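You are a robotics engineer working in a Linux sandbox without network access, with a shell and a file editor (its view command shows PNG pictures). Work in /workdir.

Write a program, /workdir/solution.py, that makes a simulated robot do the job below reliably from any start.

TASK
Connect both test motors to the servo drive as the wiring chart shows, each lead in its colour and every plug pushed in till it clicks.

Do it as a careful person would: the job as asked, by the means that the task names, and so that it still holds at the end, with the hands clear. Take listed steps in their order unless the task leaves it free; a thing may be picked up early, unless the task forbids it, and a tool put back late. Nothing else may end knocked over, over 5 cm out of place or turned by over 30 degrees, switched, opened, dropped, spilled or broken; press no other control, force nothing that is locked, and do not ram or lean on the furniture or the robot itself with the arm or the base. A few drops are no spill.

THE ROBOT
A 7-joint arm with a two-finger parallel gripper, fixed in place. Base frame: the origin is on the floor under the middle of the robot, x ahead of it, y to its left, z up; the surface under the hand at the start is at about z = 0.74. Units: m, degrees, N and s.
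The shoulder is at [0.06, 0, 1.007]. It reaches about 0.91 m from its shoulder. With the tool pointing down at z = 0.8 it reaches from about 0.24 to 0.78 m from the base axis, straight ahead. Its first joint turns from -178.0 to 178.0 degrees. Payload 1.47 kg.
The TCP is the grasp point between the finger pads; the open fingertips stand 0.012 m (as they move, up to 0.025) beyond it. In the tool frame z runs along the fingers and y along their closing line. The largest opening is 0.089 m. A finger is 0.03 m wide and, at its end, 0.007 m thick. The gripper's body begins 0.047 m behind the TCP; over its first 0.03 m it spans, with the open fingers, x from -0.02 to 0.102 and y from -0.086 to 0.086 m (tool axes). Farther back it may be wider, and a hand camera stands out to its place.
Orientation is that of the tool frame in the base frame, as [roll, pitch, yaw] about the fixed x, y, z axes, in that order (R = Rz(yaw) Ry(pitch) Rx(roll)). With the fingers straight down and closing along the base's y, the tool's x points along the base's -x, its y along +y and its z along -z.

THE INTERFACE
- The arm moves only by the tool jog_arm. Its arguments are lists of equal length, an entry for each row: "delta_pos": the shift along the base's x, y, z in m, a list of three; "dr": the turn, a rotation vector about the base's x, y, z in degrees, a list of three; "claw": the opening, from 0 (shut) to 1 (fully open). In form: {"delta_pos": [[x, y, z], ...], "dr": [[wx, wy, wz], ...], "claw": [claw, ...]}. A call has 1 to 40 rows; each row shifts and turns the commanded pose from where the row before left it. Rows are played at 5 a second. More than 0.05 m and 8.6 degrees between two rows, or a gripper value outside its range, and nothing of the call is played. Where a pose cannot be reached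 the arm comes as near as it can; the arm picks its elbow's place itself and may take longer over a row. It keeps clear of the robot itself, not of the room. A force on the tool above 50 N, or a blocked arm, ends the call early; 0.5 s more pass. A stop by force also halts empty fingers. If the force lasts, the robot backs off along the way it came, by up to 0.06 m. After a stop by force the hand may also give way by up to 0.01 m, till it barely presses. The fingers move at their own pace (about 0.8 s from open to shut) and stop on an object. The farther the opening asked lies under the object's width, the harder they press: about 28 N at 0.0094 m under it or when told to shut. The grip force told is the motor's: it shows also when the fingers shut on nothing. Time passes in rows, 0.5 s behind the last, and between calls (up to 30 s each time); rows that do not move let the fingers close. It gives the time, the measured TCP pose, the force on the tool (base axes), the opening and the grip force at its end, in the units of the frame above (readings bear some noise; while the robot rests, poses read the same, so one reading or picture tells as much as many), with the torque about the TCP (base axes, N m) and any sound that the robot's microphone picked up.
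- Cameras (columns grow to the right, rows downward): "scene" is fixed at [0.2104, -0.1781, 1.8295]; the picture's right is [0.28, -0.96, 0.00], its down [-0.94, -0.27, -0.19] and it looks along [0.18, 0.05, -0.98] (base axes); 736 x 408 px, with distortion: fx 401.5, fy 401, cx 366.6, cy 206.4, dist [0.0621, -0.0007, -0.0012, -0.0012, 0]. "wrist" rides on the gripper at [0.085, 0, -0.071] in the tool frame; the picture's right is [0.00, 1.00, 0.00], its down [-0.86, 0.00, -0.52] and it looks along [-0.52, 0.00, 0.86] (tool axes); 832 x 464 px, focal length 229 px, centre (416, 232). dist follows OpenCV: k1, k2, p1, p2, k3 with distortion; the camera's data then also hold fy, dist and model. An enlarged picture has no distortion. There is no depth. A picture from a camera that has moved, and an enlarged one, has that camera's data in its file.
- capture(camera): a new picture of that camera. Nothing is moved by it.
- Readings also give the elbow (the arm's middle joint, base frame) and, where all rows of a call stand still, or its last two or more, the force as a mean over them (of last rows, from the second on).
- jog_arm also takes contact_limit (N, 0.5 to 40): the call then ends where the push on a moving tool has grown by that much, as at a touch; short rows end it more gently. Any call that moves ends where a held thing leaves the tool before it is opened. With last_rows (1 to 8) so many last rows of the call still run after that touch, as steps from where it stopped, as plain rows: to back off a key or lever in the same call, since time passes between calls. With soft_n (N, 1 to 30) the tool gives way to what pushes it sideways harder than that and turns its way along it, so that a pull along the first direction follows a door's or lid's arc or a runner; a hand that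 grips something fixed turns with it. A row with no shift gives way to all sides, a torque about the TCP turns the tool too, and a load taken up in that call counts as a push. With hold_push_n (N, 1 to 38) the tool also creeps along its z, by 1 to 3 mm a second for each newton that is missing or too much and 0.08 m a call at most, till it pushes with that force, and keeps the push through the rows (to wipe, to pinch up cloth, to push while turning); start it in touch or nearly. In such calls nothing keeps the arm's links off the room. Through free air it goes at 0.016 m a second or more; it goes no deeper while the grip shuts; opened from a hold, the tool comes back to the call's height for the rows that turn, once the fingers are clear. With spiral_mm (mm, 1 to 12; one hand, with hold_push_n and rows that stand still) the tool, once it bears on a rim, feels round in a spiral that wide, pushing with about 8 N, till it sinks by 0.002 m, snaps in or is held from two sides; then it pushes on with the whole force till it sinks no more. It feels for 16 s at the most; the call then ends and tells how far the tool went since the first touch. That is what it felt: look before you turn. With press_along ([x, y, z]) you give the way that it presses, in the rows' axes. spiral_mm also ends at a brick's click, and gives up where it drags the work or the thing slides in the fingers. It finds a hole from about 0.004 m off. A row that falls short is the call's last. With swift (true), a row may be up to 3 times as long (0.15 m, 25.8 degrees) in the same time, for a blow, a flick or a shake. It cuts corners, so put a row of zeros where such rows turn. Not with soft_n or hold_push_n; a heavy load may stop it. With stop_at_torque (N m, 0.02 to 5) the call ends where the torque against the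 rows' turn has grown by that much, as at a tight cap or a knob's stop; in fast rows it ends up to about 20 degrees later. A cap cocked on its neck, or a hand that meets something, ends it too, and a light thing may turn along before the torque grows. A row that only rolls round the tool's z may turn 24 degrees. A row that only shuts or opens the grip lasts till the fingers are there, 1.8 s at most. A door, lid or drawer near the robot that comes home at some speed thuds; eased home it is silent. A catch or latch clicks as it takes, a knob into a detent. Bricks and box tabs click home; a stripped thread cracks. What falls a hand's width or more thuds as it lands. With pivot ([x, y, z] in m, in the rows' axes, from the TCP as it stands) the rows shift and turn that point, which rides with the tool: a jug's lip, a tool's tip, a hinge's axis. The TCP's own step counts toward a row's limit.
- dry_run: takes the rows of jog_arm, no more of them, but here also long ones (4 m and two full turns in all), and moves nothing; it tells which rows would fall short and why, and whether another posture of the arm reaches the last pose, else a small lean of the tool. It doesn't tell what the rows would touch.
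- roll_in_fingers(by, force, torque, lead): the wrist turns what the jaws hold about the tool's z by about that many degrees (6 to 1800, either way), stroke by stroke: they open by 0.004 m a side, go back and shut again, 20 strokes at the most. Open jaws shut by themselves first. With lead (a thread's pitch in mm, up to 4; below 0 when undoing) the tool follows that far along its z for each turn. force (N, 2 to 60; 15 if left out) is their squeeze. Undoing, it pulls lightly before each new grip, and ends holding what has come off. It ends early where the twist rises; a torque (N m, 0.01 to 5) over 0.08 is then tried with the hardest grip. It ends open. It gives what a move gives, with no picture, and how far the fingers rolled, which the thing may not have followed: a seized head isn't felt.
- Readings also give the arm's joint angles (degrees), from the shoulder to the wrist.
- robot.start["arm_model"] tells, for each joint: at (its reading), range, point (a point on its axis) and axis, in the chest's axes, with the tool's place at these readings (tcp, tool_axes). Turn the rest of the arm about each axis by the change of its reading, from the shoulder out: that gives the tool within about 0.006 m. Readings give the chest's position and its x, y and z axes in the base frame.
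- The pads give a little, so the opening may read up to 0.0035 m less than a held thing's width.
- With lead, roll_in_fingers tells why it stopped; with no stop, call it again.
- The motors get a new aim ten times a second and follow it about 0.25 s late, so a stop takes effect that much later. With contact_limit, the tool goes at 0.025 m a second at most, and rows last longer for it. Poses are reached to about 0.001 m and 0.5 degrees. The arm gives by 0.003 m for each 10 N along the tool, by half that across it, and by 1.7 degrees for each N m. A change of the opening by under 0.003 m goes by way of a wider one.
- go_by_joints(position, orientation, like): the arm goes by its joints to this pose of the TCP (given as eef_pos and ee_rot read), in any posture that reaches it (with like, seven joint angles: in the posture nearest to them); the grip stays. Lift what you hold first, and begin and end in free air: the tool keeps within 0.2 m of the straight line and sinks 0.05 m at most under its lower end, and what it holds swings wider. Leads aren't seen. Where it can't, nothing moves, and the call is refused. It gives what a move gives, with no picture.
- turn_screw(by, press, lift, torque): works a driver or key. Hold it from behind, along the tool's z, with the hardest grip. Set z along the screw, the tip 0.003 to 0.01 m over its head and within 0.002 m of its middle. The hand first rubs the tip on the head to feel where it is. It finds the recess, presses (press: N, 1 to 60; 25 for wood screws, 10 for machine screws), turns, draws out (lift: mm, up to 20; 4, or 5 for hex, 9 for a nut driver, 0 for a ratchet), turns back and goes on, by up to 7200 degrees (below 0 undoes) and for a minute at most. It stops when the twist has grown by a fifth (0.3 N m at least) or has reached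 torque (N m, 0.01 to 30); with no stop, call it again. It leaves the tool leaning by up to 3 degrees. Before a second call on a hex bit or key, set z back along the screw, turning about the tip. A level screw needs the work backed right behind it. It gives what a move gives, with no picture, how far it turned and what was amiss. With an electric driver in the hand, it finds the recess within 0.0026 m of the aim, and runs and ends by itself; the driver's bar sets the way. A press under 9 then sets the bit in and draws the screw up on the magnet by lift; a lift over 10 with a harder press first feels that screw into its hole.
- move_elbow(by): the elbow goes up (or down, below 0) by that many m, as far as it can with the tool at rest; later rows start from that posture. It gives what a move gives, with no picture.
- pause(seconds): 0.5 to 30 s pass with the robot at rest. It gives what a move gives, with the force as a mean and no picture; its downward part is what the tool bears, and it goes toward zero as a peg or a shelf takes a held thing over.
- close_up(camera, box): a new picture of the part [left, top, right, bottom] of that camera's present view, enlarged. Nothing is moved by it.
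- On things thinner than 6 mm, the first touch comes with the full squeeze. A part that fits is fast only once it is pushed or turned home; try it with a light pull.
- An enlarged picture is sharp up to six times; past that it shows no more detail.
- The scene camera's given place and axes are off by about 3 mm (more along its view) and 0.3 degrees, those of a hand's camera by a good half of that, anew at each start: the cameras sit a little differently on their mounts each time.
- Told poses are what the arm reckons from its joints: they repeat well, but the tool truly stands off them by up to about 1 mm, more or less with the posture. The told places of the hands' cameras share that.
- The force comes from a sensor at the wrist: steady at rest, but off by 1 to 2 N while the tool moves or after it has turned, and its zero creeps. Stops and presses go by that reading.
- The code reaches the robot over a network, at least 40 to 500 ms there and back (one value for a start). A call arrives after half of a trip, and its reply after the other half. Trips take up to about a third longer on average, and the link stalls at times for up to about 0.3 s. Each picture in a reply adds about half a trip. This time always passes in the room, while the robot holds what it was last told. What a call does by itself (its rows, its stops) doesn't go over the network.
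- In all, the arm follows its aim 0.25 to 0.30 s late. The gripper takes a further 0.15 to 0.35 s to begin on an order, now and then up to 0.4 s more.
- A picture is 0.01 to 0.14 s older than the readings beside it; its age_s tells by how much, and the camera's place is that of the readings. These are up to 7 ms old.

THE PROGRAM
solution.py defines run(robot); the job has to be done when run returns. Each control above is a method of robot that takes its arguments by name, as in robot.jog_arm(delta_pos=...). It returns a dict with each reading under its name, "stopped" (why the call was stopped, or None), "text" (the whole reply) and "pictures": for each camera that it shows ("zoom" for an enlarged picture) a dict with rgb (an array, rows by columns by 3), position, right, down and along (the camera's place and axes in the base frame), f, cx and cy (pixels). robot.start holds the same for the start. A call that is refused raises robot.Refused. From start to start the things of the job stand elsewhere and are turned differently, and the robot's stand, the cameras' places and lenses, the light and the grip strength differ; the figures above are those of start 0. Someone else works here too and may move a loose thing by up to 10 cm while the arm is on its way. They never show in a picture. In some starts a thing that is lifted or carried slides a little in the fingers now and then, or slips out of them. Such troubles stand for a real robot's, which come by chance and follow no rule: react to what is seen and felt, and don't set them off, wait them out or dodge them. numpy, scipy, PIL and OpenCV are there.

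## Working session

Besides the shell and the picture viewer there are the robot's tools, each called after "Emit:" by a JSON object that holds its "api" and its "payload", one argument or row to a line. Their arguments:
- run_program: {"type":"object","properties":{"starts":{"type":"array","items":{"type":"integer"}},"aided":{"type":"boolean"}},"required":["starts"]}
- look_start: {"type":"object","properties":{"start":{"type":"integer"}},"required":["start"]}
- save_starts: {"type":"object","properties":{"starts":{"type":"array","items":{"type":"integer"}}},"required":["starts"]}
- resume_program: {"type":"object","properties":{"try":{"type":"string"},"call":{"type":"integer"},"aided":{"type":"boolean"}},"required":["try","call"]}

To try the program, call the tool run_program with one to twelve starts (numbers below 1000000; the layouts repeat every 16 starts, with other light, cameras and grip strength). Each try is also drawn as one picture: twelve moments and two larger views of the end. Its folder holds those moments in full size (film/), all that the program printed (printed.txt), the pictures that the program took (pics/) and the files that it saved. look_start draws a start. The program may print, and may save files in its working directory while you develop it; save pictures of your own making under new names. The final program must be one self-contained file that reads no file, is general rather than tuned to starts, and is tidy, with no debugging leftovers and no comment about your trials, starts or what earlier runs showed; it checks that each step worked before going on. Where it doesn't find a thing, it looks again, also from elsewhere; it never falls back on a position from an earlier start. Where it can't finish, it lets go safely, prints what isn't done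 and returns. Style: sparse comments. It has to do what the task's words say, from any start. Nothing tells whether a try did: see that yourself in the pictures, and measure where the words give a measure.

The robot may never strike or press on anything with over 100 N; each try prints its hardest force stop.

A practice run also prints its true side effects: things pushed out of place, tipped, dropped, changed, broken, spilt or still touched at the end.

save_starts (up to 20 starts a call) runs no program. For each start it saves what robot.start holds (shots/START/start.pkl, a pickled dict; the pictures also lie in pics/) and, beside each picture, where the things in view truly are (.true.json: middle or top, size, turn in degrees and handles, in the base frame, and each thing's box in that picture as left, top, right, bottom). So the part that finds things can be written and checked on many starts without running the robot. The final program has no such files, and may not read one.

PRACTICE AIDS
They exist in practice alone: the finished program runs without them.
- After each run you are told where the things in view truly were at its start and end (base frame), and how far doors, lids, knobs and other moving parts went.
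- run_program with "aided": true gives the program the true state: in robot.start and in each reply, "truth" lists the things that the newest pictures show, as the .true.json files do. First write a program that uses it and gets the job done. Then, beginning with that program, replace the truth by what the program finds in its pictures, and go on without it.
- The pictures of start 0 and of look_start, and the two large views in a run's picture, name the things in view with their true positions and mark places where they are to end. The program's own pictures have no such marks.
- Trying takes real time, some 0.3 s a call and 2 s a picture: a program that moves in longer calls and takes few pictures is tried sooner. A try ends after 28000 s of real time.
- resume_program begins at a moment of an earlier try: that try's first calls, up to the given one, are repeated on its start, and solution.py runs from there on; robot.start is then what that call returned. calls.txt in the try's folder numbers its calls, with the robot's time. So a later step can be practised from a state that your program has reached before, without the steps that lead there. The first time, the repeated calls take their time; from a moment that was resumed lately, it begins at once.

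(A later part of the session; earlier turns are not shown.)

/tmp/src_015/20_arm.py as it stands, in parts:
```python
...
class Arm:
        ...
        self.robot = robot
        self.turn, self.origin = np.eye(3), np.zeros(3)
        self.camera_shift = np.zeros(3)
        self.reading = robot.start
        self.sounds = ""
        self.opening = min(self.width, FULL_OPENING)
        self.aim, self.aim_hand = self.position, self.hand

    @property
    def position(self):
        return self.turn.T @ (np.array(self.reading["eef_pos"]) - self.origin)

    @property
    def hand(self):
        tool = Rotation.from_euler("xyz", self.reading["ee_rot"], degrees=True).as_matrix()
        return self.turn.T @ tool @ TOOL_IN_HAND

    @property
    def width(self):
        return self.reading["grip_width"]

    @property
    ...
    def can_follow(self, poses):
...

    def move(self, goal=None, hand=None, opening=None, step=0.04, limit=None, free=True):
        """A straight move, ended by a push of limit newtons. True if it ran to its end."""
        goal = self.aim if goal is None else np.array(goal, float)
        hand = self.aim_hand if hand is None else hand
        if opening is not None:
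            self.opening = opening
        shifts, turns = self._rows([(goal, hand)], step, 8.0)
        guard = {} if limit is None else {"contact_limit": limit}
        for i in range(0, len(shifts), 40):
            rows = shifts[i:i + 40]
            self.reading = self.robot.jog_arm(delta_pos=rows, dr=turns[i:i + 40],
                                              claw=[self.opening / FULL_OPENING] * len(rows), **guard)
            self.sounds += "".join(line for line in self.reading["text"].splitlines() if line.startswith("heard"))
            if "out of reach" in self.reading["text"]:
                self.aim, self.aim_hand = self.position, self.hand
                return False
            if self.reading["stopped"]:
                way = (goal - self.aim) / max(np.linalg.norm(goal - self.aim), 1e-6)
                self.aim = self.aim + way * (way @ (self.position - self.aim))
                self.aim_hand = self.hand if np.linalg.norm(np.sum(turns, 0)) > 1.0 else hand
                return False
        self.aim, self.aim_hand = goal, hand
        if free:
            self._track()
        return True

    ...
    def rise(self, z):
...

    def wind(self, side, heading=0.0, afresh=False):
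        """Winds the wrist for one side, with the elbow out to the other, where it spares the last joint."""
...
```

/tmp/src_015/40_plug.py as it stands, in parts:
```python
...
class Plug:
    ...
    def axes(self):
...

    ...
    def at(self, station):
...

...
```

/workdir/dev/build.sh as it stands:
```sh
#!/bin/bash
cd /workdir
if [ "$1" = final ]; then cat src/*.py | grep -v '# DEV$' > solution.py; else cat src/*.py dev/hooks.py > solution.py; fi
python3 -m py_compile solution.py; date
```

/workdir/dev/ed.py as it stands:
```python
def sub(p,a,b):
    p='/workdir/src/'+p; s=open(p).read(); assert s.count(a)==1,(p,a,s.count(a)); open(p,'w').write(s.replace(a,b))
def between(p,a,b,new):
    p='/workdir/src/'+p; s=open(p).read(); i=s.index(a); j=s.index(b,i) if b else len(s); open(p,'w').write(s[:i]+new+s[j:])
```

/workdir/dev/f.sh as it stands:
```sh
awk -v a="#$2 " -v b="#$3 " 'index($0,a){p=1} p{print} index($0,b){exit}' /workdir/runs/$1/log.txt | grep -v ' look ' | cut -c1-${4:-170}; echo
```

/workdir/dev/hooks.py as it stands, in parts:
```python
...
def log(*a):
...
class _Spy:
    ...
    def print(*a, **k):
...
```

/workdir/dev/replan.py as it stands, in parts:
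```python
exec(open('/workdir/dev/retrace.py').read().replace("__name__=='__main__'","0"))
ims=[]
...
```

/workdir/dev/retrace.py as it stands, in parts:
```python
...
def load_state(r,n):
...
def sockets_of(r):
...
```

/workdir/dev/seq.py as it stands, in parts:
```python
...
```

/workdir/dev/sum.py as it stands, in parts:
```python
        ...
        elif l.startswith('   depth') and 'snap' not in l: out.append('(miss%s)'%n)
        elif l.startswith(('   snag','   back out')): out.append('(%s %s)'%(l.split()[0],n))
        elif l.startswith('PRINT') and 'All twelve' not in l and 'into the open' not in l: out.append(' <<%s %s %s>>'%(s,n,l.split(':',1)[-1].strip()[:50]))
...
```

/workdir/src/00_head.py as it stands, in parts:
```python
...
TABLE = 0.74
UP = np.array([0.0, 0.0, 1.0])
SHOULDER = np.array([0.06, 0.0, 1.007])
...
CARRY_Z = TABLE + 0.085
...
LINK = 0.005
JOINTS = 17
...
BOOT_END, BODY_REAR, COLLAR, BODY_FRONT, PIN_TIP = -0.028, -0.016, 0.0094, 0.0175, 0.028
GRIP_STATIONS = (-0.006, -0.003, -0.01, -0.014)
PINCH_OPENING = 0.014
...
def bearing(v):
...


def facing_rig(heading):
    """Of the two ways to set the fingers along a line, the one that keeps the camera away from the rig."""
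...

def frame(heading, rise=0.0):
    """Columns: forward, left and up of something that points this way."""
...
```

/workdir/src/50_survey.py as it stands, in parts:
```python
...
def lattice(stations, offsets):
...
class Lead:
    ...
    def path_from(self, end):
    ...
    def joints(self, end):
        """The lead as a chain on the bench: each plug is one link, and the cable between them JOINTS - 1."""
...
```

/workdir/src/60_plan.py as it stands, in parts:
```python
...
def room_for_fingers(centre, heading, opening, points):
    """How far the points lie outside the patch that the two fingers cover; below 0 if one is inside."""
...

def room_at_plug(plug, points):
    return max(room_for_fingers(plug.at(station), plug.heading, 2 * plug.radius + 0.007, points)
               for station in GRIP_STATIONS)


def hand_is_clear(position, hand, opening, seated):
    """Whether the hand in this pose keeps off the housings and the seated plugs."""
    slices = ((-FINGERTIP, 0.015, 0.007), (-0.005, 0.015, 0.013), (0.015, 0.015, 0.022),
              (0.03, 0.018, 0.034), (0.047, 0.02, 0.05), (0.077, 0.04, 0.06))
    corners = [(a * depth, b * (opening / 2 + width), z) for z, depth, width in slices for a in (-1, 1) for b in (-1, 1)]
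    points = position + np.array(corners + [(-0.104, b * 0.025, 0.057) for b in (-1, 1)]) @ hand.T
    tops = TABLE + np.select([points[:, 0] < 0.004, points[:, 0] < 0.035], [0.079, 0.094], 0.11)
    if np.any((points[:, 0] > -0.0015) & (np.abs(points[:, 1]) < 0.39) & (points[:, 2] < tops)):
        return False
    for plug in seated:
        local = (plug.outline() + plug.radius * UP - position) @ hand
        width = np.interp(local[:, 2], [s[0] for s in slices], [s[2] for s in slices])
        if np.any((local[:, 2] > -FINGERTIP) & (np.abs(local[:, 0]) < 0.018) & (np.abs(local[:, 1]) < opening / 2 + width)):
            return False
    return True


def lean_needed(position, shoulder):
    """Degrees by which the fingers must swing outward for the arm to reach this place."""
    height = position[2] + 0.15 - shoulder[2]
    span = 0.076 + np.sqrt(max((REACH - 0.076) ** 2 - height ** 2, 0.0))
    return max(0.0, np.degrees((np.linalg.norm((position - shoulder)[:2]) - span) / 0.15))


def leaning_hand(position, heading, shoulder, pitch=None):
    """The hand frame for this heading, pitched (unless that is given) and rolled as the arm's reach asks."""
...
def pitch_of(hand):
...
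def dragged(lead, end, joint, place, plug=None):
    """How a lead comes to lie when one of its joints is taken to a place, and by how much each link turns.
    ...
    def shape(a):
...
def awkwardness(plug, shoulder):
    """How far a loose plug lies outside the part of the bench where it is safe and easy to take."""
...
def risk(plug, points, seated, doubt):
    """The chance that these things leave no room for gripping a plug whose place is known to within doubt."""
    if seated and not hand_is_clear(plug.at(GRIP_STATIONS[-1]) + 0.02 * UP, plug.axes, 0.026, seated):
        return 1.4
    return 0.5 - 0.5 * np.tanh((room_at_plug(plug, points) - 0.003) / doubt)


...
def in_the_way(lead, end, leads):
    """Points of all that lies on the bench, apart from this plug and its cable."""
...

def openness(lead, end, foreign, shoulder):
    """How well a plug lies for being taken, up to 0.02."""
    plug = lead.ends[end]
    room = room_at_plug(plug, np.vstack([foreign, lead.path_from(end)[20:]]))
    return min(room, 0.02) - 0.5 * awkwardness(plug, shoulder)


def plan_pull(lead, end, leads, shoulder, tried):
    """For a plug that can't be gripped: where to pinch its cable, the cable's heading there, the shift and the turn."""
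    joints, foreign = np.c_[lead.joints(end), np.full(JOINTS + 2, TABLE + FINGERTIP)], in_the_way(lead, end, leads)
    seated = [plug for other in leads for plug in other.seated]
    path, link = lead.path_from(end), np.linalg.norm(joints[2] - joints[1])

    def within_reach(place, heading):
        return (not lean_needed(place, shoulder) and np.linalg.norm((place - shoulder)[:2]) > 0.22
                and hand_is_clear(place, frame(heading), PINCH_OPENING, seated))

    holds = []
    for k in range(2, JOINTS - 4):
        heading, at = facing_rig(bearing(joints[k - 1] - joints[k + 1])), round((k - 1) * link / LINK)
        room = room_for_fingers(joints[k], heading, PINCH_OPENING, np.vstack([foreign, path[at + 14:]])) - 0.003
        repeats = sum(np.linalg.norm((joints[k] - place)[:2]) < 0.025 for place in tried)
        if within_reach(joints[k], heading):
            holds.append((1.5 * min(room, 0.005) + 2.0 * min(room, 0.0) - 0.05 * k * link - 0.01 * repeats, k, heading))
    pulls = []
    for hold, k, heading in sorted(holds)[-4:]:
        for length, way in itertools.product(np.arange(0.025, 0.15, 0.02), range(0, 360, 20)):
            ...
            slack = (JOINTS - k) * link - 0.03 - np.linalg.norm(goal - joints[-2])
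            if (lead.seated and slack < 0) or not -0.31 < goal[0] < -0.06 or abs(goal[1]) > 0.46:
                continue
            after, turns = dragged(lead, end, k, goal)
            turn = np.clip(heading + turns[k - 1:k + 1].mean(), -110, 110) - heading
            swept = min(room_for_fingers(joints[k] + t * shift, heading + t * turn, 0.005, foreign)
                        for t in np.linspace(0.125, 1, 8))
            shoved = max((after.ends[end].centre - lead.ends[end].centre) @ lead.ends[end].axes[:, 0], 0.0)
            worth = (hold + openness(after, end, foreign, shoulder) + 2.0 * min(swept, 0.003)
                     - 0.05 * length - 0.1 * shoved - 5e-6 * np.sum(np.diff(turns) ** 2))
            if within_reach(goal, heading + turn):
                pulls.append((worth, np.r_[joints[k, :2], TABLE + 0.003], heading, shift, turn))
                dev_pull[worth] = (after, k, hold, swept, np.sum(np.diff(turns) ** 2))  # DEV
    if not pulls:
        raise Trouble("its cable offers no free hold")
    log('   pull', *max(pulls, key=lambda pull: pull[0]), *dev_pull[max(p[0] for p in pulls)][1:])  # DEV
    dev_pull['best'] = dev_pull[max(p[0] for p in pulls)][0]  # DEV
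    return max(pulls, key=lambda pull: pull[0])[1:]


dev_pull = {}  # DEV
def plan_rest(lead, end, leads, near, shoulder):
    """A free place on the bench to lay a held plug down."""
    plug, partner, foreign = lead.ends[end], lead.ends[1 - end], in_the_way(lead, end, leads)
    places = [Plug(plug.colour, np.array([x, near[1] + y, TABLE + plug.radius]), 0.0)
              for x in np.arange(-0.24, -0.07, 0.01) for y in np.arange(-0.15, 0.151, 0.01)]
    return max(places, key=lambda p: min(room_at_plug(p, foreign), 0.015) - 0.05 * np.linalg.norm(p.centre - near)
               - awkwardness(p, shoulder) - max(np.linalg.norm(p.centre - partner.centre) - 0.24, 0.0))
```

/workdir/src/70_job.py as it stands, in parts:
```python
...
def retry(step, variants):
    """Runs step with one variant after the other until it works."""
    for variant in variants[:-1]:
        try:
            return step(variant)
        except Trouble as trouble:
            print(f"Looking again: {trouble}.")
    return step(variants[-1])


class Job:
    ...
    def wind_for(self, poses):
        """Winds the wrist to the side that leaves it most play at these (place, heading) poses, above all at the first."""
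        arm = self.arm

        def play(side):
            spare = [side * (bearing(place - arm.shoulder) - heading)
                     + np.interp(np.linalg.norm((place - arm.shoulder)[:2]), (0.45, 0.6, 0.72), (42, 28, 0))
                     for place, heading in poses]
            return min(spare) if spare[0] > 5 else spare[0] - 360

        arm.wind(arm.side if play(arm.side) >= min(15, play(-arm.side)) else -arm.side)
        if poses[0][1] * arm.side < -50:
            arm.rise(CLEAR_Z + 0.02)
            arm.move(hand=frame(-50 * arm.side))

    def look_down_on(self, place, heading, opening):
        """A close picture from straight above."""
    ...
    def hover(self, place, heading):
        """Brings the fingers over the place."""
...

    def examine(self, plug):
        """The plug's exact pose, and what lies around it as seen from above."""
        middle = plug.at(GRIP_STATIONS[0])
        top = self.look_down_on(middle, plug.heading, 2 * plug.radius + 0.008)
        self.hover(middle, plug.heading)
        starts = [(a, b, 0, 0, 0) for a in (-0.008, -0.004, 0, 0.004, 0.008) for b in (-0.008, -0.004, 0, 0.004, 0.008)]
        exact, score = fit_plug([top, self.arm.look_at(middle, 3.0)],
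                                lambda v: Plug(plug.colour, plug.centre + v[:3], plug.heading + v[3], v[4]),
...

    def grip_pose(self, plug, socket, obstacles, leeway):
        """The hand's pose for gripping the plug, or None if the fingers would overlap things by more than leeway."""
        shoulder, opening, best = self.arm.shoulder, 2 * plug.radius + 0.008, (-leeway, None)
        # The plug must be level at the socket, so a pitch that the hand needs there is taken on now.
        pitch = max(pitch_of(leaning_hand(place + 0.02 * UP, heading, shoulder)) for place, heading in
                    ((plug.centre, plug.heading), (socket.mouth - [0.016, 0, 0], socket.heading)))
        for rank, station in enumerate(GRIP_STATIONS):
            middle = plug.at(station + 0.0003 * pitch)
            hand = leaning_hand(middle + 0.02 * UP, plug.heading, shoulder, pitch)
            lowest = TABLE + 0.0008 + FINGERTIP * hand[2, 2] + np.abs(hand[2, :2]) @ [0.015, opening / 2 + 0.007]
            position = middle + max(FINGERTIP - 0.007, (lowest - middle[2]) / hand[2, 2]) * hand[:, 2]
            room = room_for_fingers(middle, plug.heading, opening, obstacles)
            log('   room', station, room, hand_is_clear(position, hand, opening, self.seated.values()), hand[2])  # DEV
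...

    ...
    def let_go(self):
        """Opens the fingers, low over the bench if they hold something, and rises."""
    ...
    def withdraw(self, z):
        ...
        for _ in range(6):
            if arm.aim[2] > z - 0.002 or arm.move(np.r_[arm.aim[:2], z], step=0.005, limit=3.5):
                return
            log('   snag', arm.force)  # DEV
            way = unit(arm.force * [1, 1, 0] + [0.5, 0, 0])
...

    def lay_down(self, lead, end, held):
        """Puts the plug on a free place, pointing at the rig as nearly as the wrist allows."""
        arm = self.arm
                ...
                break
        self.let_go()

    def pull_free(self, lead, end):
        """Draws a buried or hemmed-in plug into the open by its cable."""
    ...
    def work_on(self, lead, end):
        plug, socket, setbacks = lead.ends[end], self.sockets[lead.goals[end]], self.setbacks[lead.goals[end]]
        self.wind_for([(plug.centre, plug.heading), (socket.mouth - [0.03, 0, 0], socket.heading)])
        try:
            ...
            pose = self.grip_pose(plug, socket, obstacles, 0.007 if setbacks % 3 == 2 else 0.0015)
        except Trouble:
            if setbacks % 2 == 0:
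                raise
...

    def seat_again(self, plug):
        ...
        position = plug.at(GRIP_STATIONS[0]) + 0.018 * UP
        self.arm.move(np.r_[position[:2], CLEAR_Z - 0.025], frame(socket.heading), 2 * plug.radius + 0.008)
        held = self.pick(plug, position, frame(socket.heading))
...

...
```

```bash
cd /workdir && grep -l "could not change" runs/*/log.txt; cat > /tmp/e.py <<'E'
exec(open('/workdir/dev/ed.py').read())
between('60_plan.py','def room_at_plug','def hand_is_clear','''def opening_for(plug, skew=0.0):
    return 2 * plug.radius + 0.008 + 0.0007 * abs(skew)


def room_at_plug(plug, points, skew=0.0):
    return max(room_for_fingers(plug.at(station), plug.heading + skew, opening_for(plug, skew) - 0.001, points)
               for station in GRIP_STATIONS)


''')
sub('60_plan.py','''def lean_needed(''','''def hemmed_in(plug, seated):
    return not hand_is_clear(plug.at(GRIP_STATIONS[-1]) + 0.02 * UP, plug.axes, 0.026, seated)


def play(place, heading, shoulder, side):
    """Degrees that the last joint has to spare in this pose, with the wrist wound for this side."""
    way = (place - shoulder)[:2]
    return side * (bearing(way) - heading) + np.interp(np.linalg.norm(way), (0.45, 0.6, 0.72), (42, 28, 0))


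def skew_for(plug, socket, foreign, shoulder):
    """How far askew the fingers close on a plug, and so turn it, if only thus the wrist lasts as far as the socket."""
    side = np.sign(bearing(socket.mouth - shoulder))
    lack = 10 - play(plug.centre, plug.heading, shoulder, side)
    needed = 0 < lack < 32 and play(socket.mouth, socket.heading, shoulder, -side) < 5
    return -side * lack if needed and room_at_plug(plug, foreign, -side * lack) > 0.001 else 0.0


def lean_needed(''')
sub('60_plan.py','''    if seated and not hand_is_clear(plug.at(GRIP_STATIONS[-1]) + 0.02 * UP, plug.axes, 0.026, seated):
        return 1.4''','''    if seated and hemmed_in(plug, seated):
        return 1.4''')
between('60_plan.py','def openness','def plan_pull','''def openness(lead, end, foreign, seated, shoulder):
    """How well a plug lies for being taken, up to 0.02."""
    plug = lead.ends[end]
    room = room_at_plug(plug, np.vstack([foreign, lead.path_from(end)[20:]]))
    return (min(room, 0.02) - 0.5 * awkwardness(plug, shoulder) - 0.2 * max(plug.centre[0] + 0.1, 0.0)
            - 0.02 * (plug.centre[0] > -0.1 and hemmed_in(plug, seated)))


''')
sub('60_plan.py','openness(after, end, foreign, shoulder)','openness(after, end, foreign, seated, shoulder)')
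sub('60_plan.py','- 0.1 * shoved','- 0.4 * shoved')
between('60_plan.py','def plan_rest',None,'''def plan_rest(lead, end, leads, near, shoulder, side):
    """Poses in which a held plug would stay lying on the bench, the best for taking it up again first."""
    foreign, seated = in_the_way(lead, end, leads), [plug for other in leads for plug in other.seated]
    partner, rests = lead.ends[1 - end].at(BOOT_END)[:2], []
    for place in lattice(np.arange(-0.22, -0.05, 0.015), near[1] + np.arange(-0.15, 0.151, 0.015)):
        if 0.05 < np.linalg.norm(place - partner) < 0.3:
            after = dragged(lead, end, 0, place)[0]
            plug = after.ends[end]
            if play(plug.centre, plug.heading, shoulder, side) > 3:
                rests.append((openness(after, end, foreign, seated, shoulder) - 0.0004 * max(abs(plug.heading) - 25, 0)
                              - 0.03 * np.linalg.norm(plug.centre - near), plug))
    return [plug for _, plug in sorted(rests, key=lambda rest: -rest[0])]


''')
between('70_job.py','''        def play(side):''','''        if poses[0][1] * arm.side''','''        def merit(side):
            spare = [play(*pose, arm.shoulder, side) for pose in poses]
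            return min(spare) if spare[0] > 5 else spare[0] - 360

        arm.wind(arm.side if merit(arm.side) >= min(15, merit(-arm.side)) else -arm.side)
''')
sub('70_job.py','def examine(self, plug):','def examine(self, plug, skew):')
sub('70_job.py','''self.look_down_on(middle, plug.heading, 2 * plug.radius + 0.008)
        self.hover(middle, plug.heading)''','''self.look_down_on(middle, plug.heading + skew, opening_for(plug, skew))
        self.hover(middle, plug.heading + skew)''')
sub('70_job.py','def grip_pose(self, plug, socket, obstacles, leeway):','def grip_pose(self, plug, skew, socket, obstacles, leeway):')
sub('70_job.py','shoulder, opening, best = self.arm.shoulder, 2 * plug.radius + 0.008, (-leeway, None)','shoulder, heading, opening, best = self.arm.shoulder, plug.heading + skew, opening_for(plug, skew), (-leeway, None)')
sub('70_job.py','''pitch = max(pitch_of(leaning_hand(place + 0.02 * UP, heading, shoulder)) for place, heading in
                    ((plug.centre, plug.heading), (socket''','''pitch = max(pitch_of(leaning_hand(place + 0.02 * UP, way, shoulder)) for place, way in
                    ((plug.centre, heading), (socket''')
sub('70_job.py','leaning_hand(middle + 0.02 * UP, plug.heading, shoulder, pitch)','leaning_hand(middle + 0.02 * UP, heading, shoulder, pitch)')
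sub('70_job.py','room = room_for_fingers(middle, plug.heading, opening, obstacles)','room = room_for_fingers(middle, heading, opening, obstacles)')
sub('70_job.py','''arm.move(np.r_[arm.aim[:2], z], step=0.005, limit=3.5):
                return
''','''arm.move(np.r_[arm.aim[:2], z], step=0.005, limit=3.5) or arm.fell_short:
                return
''')
sub('20_arm.py','''            if "out of reach" in self.reading["text"]:''','''            if self.fell_short:''')
sub('20_arm.py','''    @property
    def shoulder(self):''','''    @property
    def fell_short(self):
        return "out of reach" in self.reading["text"]

    @property
    def shoulder(self):''')
between('70_job.py','''        """Puts the plug on a free place''','''        self.let_go()

    def pull_free''','''        """Puts the plug on a free place, pointing at the rig as nearly as its cable and the wrist allow."""
        arm = self.arm
        rests = plan_rest(lead, end, self.leads, arm.position, arm.shoulder, arm.side)
        arm.rise(CARRY_Z)
        for rest, share in itertools.product(rests[:8], (0.7, 1.0)):
            hand = frame(share * rest.heading, np.clip(-held.rise, -5, 15))
            above = np.r_[(rest.centre - hand @ held.centre)[:2], CARRY_Z]
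            if arm.can_follow([(above, hand), (above - 0.06 * UP, hand)]):
                log('   rest', rest.centre, rest.heading, share)  # DEV
                arm.move(above, hand, step=0.01, limit=10.0)
                break
''')
between('70_job.py','''        self.wind_for([(plug.centre, plug.heading), (socket''','''        except Trouble:
            if setbacks % 2''','''        skew = skew_for(plug, socket, in_the_way(lead, end, self.leads), self.arm.shoulder)
        log('   skew', skew)  # DEV
        self.wind_for([(plug.centre, plug.heading + skew), (socket.mouth - [0.03, 0, 0], socket.heading)])
        try:
            plug, obstacles = self.examine(plug, skew)
            pose = self.grip_pose(plug, skew, socket, obstacles, (0.0005, -0.001, 0.007)[setbacks % 3])
''')
sub('70_job.py','frame(socket.heading), 2 * plug.radius + 0.008)','frame(socket.heading), opening_for(plug))')
sub('70_job.py','''            except Trouble as trouble:
                print(f"The plug for''','''            except (Trouble, self.robot.Refused) as trouble:
                print(f"The plug for''')
sub('90_run.py','except Trouble as trouble','except (Trouble, robot.Refused) as trouble')
E
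python3 /tmp/e.py && dev/build.sh && cat dev/retrace.py
```

```text
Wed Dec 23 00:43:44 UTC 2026
exec(open('/workdir/dev/lib.py').read())
def load_state(r,n):
    fs=dict(surveys(r))[n]; V=[loadv(f) for f in fs]; S=Survey(V)
    old=pickle.load(open(r+'/l%04d.pkl'%n,'rb'))
    seated=[Plug(c,p,h,0.0,t) for g,path,ends in old for c,p,h,t in ends if t is not None]
    leads=[l for c in HUES for l in S.trace(c,[p for p in seated if p.colour==c],[w[1:] for w in WIRING if w[0]==c])]
    return V,S,leads,old
def sockets_of(r):
    l=next(l for l in open(r+'/log.txt') if l.startswith('mouths'))
    return [Socket(np.array(m),0.0,False) for m in eval(l[7:])]
if __name__=='__main__':
    ims=[]
    for a in sys.argv[1:]:
        r,ns=a.split(':')
        for n in ns.split(','):
            t=time.time(); V,S,leads,old=load_state('/workdir/runs/'+r,int(n))
            print(r,n,round(time.time()-t,1),' '.join('%d/%.2f' % (length_of(l.path) * 1000, l.doubt) for l in leads))
            ims.append(cv2.resize(overlay(S,V,leads)[:330],None,fx=.8,fy=.8,interpolation=cv2.INTER_AREA))
    if len(ims)%2: ims.append(0*ims[0])
    cv2.imwrite('/workdir/v/a.png',np.vstack([np.hstack(ims[i:i+2]) for i in range(0,len(ims),2)]))
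```

```bash
cd /workdir && cat > dev/rest.py <<'E'
exec(open('/workdir/dev/retrace.py').read().replace("__name__=='__main__'","0"))
for r,n,term,side in (('016_start20',335,0,-1),('016_start20',367,0,-1),('016_start33',305,0,-1),('016_start34',216,11,1)):
    r='/workdir/runs/'+r
    V,S,leads,old=load_state(r,n); sh=V[0].turn.T@(SHOULDER-V[0].origin); t=time.time()
    lead=next(l for l in leads if term in l.goals); e=lead.goals.index(term); so=sockets_of(r)[term]
    R=plan_rest(lead,e,leads,lead.ends[e].centre+0.08*UP,sh,side)
    print(round(time.time()-t,1),'skew',skew_for(lead.ends[e],so,in_the_way(lead,e,leads),sh),[(p.centre[:2].round(3).tolist(),round(p.heading),round(play(p.centre,p.heading,sh,-side))) for p in R[:4]])
E
python3 dev/rest.py; python3 dev/replan.py 016_start20:116/7,141/7,252/3,300/0,394/7,445/7 016_start23:297/7,322/7
```

```text
2.2 skew -26.820040244796246 [([-0.124, 0.091], 1, 50), ([-0.064, 0.178], 22, 21), ([-0.138, 0.103], 24, 29), ([-0.124, 0.105], 10, 42)]
2.0 skew -24.299445675840587 [([-0.124, 0.097], 9, 42), ([-0.109, 0.099], -2, 51), ([-0.138, 0.095], 26, 26), ([-0.078, 0.17], 28, 19)]
1.2 skew -7.566145695312798 [([-0.104, 0.333], 60, -2), ([-0.107, 0.174], 2, 58), ([-0.106, 0.245], 31, 32), ([-0.089, 0.333], 57, -3)]
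1.1 skew 10.799811985632633 [([-0.107, -0.272], -23, 50), ([-0.107, -0.257], -16, 57), ([-0.122, -0.257], -22, 52), ([-0.122, -0.242], -16, 59)]
   pull 0.015 [-0.218, -0.208, 0.743] -20.184 [-0.063, -0.108, 0.0] 30.035 6 0.001 0.014 206.416
1.9989066123962402
   pull 0.015 [-0.222, -0.21, 0.743] -11.177 [-0.073, -0.126, 0.0] 31.481 7 -0.001 0.021 159.32
1.8673977851867676
   pull 0.028 [-0.145, 0.227, 0.743] -22.157 [-0.022, 0.039, 0.0] -7.037 2 0.005 0.018 195.348
4.598860740661621
   pull 0.022 [-0.207, 0.159, 0.743] 62.006 [-0.042, 0.015, 0.0] 12.543 4 0.002 0.011 420.877
2.496570587158203
   pull 0.016 [-0.221, -0.241, 0.743] 2.229 [-0.073, -0.126, 0.0] 33.023 8 -0.002 0.027 53.295
1.9937121868133545
   pull 0.018 [-0.194, -0.286, 0.743] 26.065 [-0.022, -0.123, 0.0] 49.41 5 0.002 0.029 644.219
2.965479612350464
   pull 0.023 [-0.103, -0.309, 0.743] -15.04 [-0.08, -0.029, 0.0] 41.525 2 0.005 0.026 868.77
5.020120143890381
   pull 0.018 [-0.123, -0.353, 0.743] 7.968 [-0.08, -0.029, 0.0] 41.369 4 0.003 0.052 1210.753
3.9849843978881836
```

View /workdir/v/a.png

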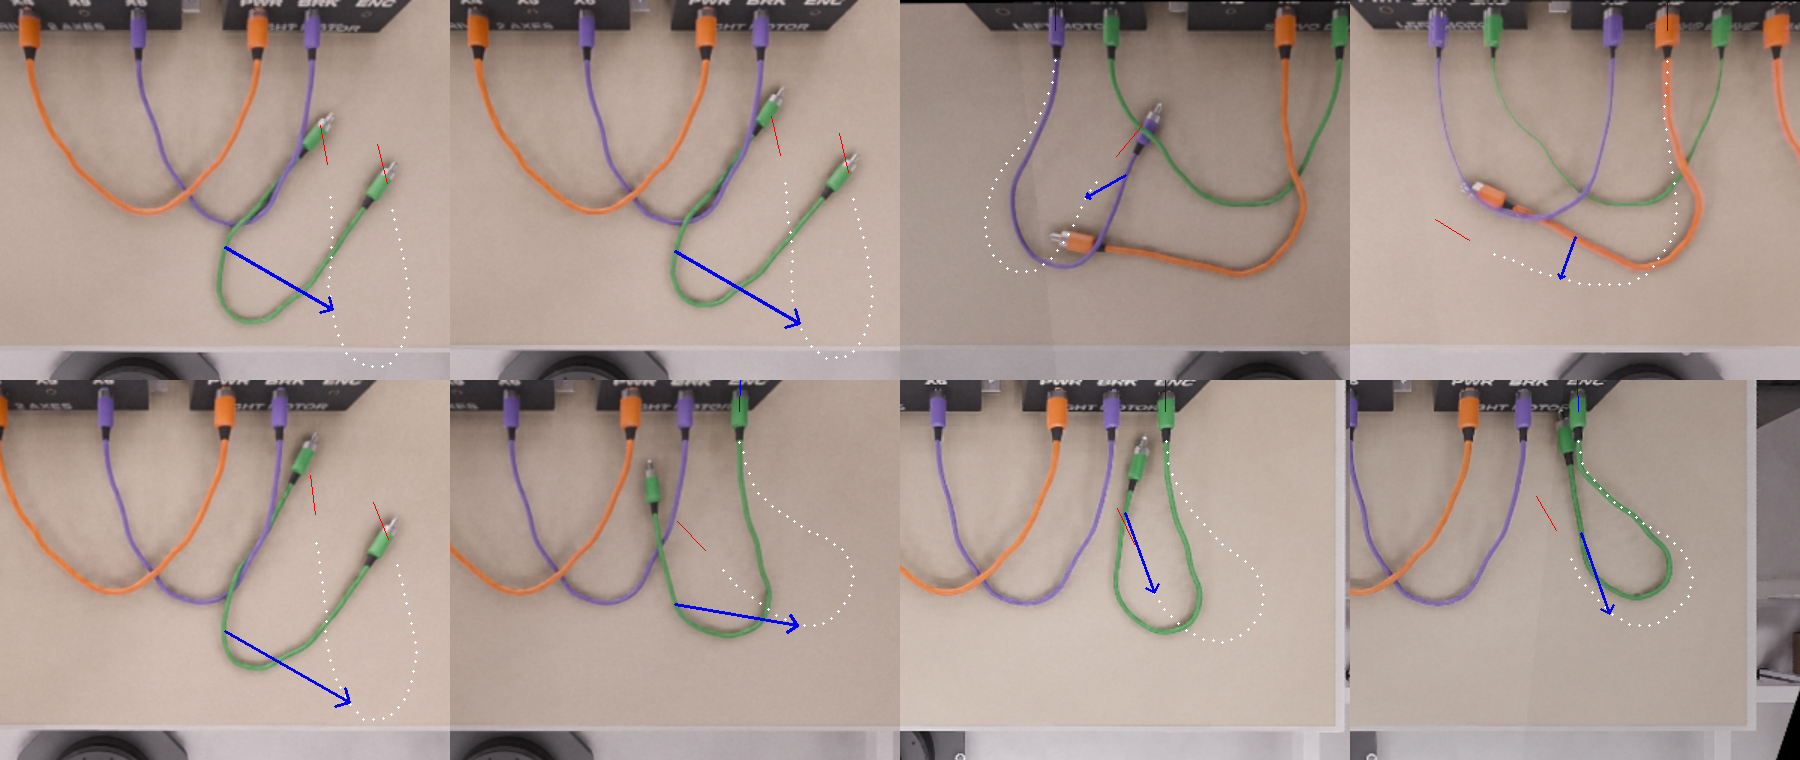

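```bash
cd /workdir && bash dev/f.sh 016_start23 297 347 170 | grep -v room; python3 dev/seq.py 016_start23 r 290 400; ls runs/016_start23/film
```

```text
   survey s0297 388/0.00 382/0.00 374/0.05 381/0.00 384/0.08 382/-0.13 set()
   plan {'X5': (3.53, 3.88)}
WORK green X5 [-0.054, -0.321, 0.7465] -12.0
    #298 jog t 493.8 [0.6186, -0.4515, 0.8916] F [0.3, -0.4, 0.0] w 0.0213 J [-20, 65, -52, 43, 49, 82, 137] 
    #300 jog t 495.9 [0.5278, -0.4329, 0.8793] F [0.2, -0.4, 0.7] w 0.0213 J [-5, 54, -60, 75, 47, 76, 126] 
    #301 jog t 496.9 [0.5273, -0.4337, 0.8339] F [0.3, -0.2, 0.4] w 0.0213 J [-6, 57, -58, 78, 49, 71, 124] 
   examine [-0.0545, -0.3212, 0.7455] -15.3 0.1 score 0.86 err mm [-1.1, -0.4, -0.5] yaw -0.4 tilt 90
   pull 0.0253 [-0.1027, -0.3087, 0.743] -15.0399 [-0.0113, -0.064, 0.0] -28.8113 2 0.0052 0.0272 523.2638
    #303 jog t 507.9 [0.5273, -0.4343, 0.8891] F [0.0, -0.1, 0.3] w 0.0213 J [-6, 53, -60, 74, 45, 77, 126] 
    #304 jog t 509.5 [0.5672, -0.4438, 0.8891] F [0.3, -0.5, 0.5] w 0.0143 J [-13, 59, -57, 59, 47, 81, 134] 
   pinch -0.0001 0.0564 0.0192
    #306 jog t 510.9 [0.4854, -0.4213, 0.8788] F [-0.1, 0.0, 0.2] w 0.0143 J [0, 48, -64, 89, 45, 71, 121] 
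    #307 jog t 512.1 [0.4848, -0.4223, 0.8345] F [0.3, -0.2, 0.3] w 0.0143 J [0, 51, -61, 91, 48, 66, 119] 
    #308 jog t 515.5 [0.4856, -0.4218, 0.765] F [-0.3, 0.5, 0.8] w 0.0143 J [-2, 57, -56, 92, 54, 61, 116] 6.0
    #309 jog t 516.9 [0.4856, -0.4218, 0.765] F [-0.5, -0.3, 0.0] w 0.0041 J [-2, 57, -56, 92, 54, 61, 116] 
    #310 jog t 517.9 [0.4856, -0.4219, 0.771] F [-0.1, 0.1, -0.1] w 0.0041 J [-2, 57, -57, 92, 53, 61, 117] 
    #311 jog t 521.3 [0.4739, -0.4868, 0.7708] F [0.4, 0.3, -0.1] w 0.0041 J [-12, 64, -58, 79, 55, 67, 143] 5.0
PRINT The plug for X5: it had to be drawn into the open first.
TROUBLE it had to be drawn into the open first
    #312 jog t 522.1 [0.474, -0.4867, 0.7672] F [0.1, 1.0, -0.2] w 0.0041 J [-12, 64, -57, 79, 56, 67, 143] 6.0
    #313 jog t 523.6 [0.474, -0.4866, 0.7671] F [-0.3, -0.1, -0.5] w 0.014 J [-12, 64, -57, 79, 56, 67, 143] 
    #314 jog t 524.8 [0.4739, -0.4866, 0.7669] F [-0.8, -0.3, -0.2] w 0.0297 J [-12, 64, -57, 79, 56, 67, 143] 
    #315 jog t 526.8 [0.4744, -0.4868, 0.7947] F [-0.5, -0.2, -0.1] w 0.03 J [-12, 62, -59, 78, 54, 69, 144] 3.5
    #316 jog t 528.2 [0.4741, -0.4869, 0.7945] F [-0.8, -0.5, -0.2] w 0.0497 J [-12, 62, -59, 78, 54, 69, 144] 
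    #317 jog t 530.6 [0.4746, -0.4864, 0.8348] F [0.2, 0.1, -0.5] w 0.05 J [-11, 59, -62, 77, 52, 73, 145] 3.5
    #318 jog t 532.0 [0.4746, -0.4863, 0.8348] F [0.0, 0.0, -0.1] w 0.0888 J [-11, 59, -62, 77, 52, 73, 145] 
    #319 jog t 538.3 [0.4744, -0.4864, 0.9692] F [0.0, 0.1, -0.1] w 0.0888 J [-14, 51, -65, 64, 45, 88, 150] 3.5
    #320 jog t 540.9 [0.4636, -0.2827, 1.0992] F [-0.3, -0.2, -0.3] w 0.0888 J [22, 31, -78, 76, 21, 102, 127] 
   survey s0322 388/0.00 383/0.00 377/0.09 380/0.00 383/0.10 385/0.01 set()
   plan {'X5': (2.52, 2.77)}
WORK green X5 [-0.027, -0.336, 0.7465] 12.0
    #323 jog t 545.5 [0.6372, -0.4264, 0.8911] F [-0.4, 0.5, -0.4] w 0.0213 J [-22, 65, -48, 38, 47, 84, 117] 
    #325 jog t 547.6 [0.5558, -0.4502, 0.8798] F [-0.2, 0.7, -0.4] w 0.0213 J [-13, 58, -55, 62, 45, 79, 106] 
    #326 jog t 548.6 [0.5549, -0.4507, 0.8341] F [-0.5, 0.5, -0.1] w 0.0213 J [-13, 60, -53, 65, 46, 74, 105] 
   examine [-0.0267, -0.3368, 0.7452] 9.7 -1.1 score 0.36 err mm [-0.4, -0.0, -1.8] yaw 0.6 tilt 90
   pull 0.0185 [-0.1232, -0.3527, 0.743] 7.9691 [-0.0799, -0.0291, 0.0] 41.3435 4 0.0028 0.0524 1208.949
    #328 jog t 557.3 [0.5553, -0.4503, 0.8898] F [0.1, 0.2, -0.1] w 0.0213 J [-14, 57, -54, 61, 43, 80, 107] 
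    #329 jog t 558.6 [0.5495, -0.4543, 0.89] F [-0.3, 0.7, 0.0] w 0.014 J [-14, 56, -54, 62, 44, 80, 109] 
   pinch -0.002 0.0087 0.062
    #331 jog t 560.2 [0.4648, -0.4676, 0.8803] F [-0.4, 0.5, -0.4] w 0.0143 J [-9, 49, -59, 82, 44, 72, 98] 
    #332 jog t 561.2 [0.4656, -0.468, 0.835] F [-0.3, 0.2, -0.3] w 0.0143 J [-9, 52, -57, 85, 46, 67, 97] 
    #333 jog t 564.6 [0.4654, -0.4683, 0.7649] F [0.0, -0.1, 0.9] w 0.0143 J [-10, 58, -53, 86, 51, 61, 95] 6.0
    #334 jog t 565.8 [0.4652, -0.4672, 0.7647] F [-0.1, -0.2, -0.1] w 0.0043 J [-10, 58, -53, 86, 51, 61, 95] 
    #335 jog t 566.8 [0.4653, -0.4673, 0.7708] F [-0.1, 0.5, -0.3] w 0.0043 J [-10, 58, -53, 86, 51, 61, 95] 
    #336 jog t 570.8 [0.3849, -0.4969, 0.7707] F [-0.3, 0.0, -0.6] w 0.0043 J [-18, 50, -48, 94, 44, 55, 47] 5.0
PRINT The plug for X5: it had to be drawn into the open first.
TROUBLE it had to be drawn into the open first
    #337 jog t 571.6 [0.3852, -0.4971, 0.7674] F [0.2, 0.4, 0.3] w 0.0043 J [-18, 51, -48, 94, 45, 55, 46] 6.0
    #338 jog t 573.0 [0.3852, -0.4971, 0.7673] F [-0.1, 0.3, 0.6] w 0.0143 J [-18, 51, -48, 94, 45, 55, 46] 
    #339 jog t 574.2 [0.3852, -0.4971, 0.7673] F [0.1, 0.3, 0.4] w 0.0297 J [-18, 51, -48, 94, 45, 55, 46] 
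    #340 jog t 576.0 [0.3854, -0.4972, 0.7943] F [-0.3, -0.1, 0.0] w 0.0297 J [-16, 49, -51, 94, 44, 58, 47] 3.5
    #341 jog t 577.5 [0.3853, -0.4972, 0.7942] F [-0.2, -0.1, -0.4] w 0.0497 J [-16, 49, -51, 94, 44, 58, 47] 
    #342 jog t 579.9 [0.3855, -0.4967, 0.8348] F [0.0, 0.1, -0.2] w 0.0497 J [-15, 45, -53, 93, 41, 62, 49] 3.5
    #343 jog t 581.3 [0.3854, -0.4967, 0.8349] F [0.3, -0.3, -0.2] w 0.0883 J [-15, 45, -53, 93, 41, 62, 49] 
    #344 jog t 587.5 [0.3856, -0.4967, 0.9691] F [-0.1, 0.0, -0.2] w 0.0883 J [-14, 38, -60, 83, 33, 78, 53] 3.5
    #345 jog t 589.6 [0.464, -0.2827, 1.0986] F [0.6, 0.1, 0.3] w 0.0883 J [23, 34, -82, 76, 24, 103, 124] 

00_0s.png
01_24s.png
02_65s.png
03_91s.png
04_116s.png
05_154s.png
06_214s.png
07_271s.png
08_341s.png
09_423s.png
10_587s.png
11_654s.png
```

View /workdir/v/a.png

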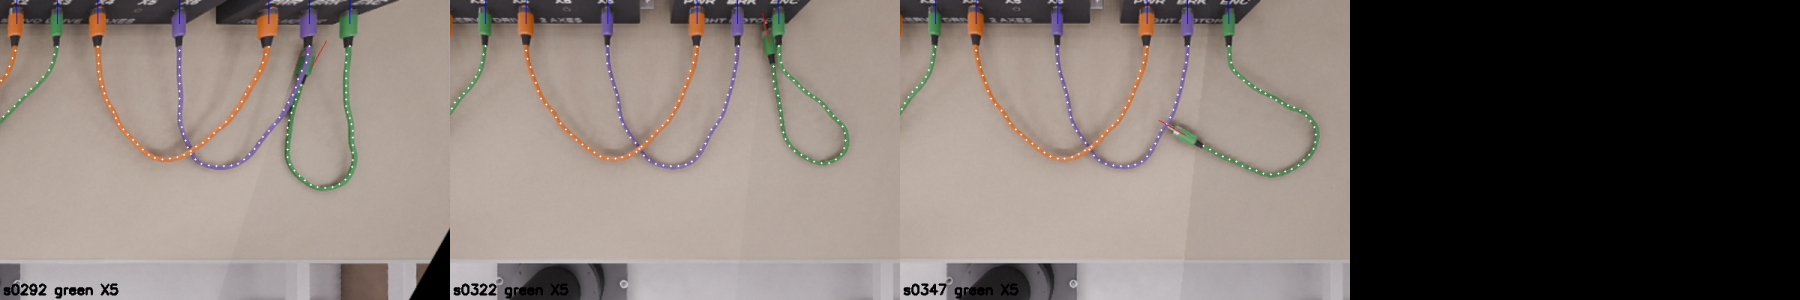

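```bash
cd /workdir && cat > /tmp/e.py <<'E'
exec(open('/workdir/dev/ed.py').read())
between('60_plan.py','''    holds = []
''','''    if not pulls:''','''    def beyond(shape, k):
        """All that the fingers must keep off while they hold joint k."""
        return np.vstack([foreign, shape.path_from(end)[round((k - 1) * link / LINK) + 14:]])

    holds = []
    for k in range(2, JOINTS - 4):
        heading = facing_rig(bearing(joints[k - 1] - joints[k + 1]))
        room = room_for_fingers(joints[k], heading, PINCH_OPENING, beyond(lead, k)) - 0.003
        repeats = sum(np.linalg.norm((joints[k] - place)[:2]) < 0.025 for place in tried)
        if within_reach(joints[k], heading):
            holds.append((1.5 * min(room, 0.005) + 2.0 * min(room, 0.0) - 0.05 * k * link - 0.01 * repeats, k, heading))
    pulls = []
    for hold, k, heading in sorted(holds)[-4:]:
        for length, way in itertools.product(np.arange(0.025, 0.15, 0.02), range(0, 360, 20)):
            shift = length * frame(way)[:, 0]
            goal = joints[k] + shift
            slack = (JOINTS - k) * link - 0.03 - np.linalg.norm(goal - joints[-2])
            if (lead.seated and slack < 0) or not -0.31 < goal[0] < -0.06 or abs(goal[1]) > 0.46:
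                continue
            after, turns = dragged(lead, end, k, goal)
            turn = np.clip(heading + turns[k - 1:k + 1].mean(), -110, 110) - heading
            others = beyond(after, k)
            swept = min(room_for_fingers(joints[k] + t * shift, heading + t * turn, 0.005, others)
                        for t in np.linspace(0.125, 1, 8))
            shoved = max((after.ends[end].centre - lead.ends[end].centre) @ lead.ends[end].axes[:, 0], 0.0)
            worth = (hold + openness(after, end, foreign, seated, shoulder) + 2.0 * min(swept, 0.003)
                     - 0.05 * length - 0.4 * shoved - strain(turns))
            if within_reach(goal, heading + turn):
                pulls.append((worth, np.r_[joints[k, :2], TABLE + 0.003], heading, shift, turn))
                dev_pull[worth] = (after, k, hold, swept, np.sum(np.diff(turns) ** 2))  # DEV
''')
sub('60_plan.py','path, link = lead.path_from(end), np.linalg.norm(joints[2] - joints[1])','link = np.linalg.norm(joints[2] - joints[1])')
sub('60_plan.py','def plan_pull(','''def strain(turns):
    """What is lost in openness when a cable springs back from these turns of its links."""
    return 5e-6 * np.sum(np.diff(turns) ** 2)


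def plan_pull(''')
sub('60_plan.py','after = dragged(lead, end, 0, place)[0]','after, turns = dragged(lead, end, 0, place)')
sub('60_plan.py','''- 0.0004 * max(abs(plug.heading) - 25, 0)
                              - 0.03 * np.linalg.norm(plug.centre - near), plug))''','''- 0.001 * max(abs(plug.heading) - 30, 0)
                              - strain(turns) - 0.03 * np.linalg.norm(plug.centre - near), plug))''')
E
python3 /tmp/e.py && dev/build.sh && python3 dev/rest.py; sed -i "s/elif l.startswith(('   snag','   back out'))/elif l.startswith(('   snag','   back out','   rest')) or (l.startswith('   skew') and l.split()[1]!='0.0')/" dev/sum.py
```

```text
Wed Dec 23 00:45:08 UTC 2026
2.1 skew -26.820040244796246 [([-0.064, 0.178], 22, 21), ([-0.078, 0.177], 26, 21), ([-0.124, 0.091], 1, 50), ([-0.093, 0.163], 26, 25)]
1.5 skew -24.299445675840587 [([-0.078, 0.17], 28, 19), ([-0.063, 0.185], 26, 17), ([-0.093, 0.169], 32, 18), ([-0.124, 0.097], 9, 42)]
1.2 skew -7.566145695312798 [([-0.106, 0.245], 31, 32), ([-0.091, 0.26], 30, 29), ([-0.077, 0.261], 26, 30), ([-0.107, 0.174], 2, 58)]
1.2 skew 10.799811985632633 [([-0.107, -0.286], -29, 44), ([-0.092, -0.301], -30, 41), ([-0.107, -0.272], -23, 50), ([-0.092, -0.286], -24, 47)]
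```

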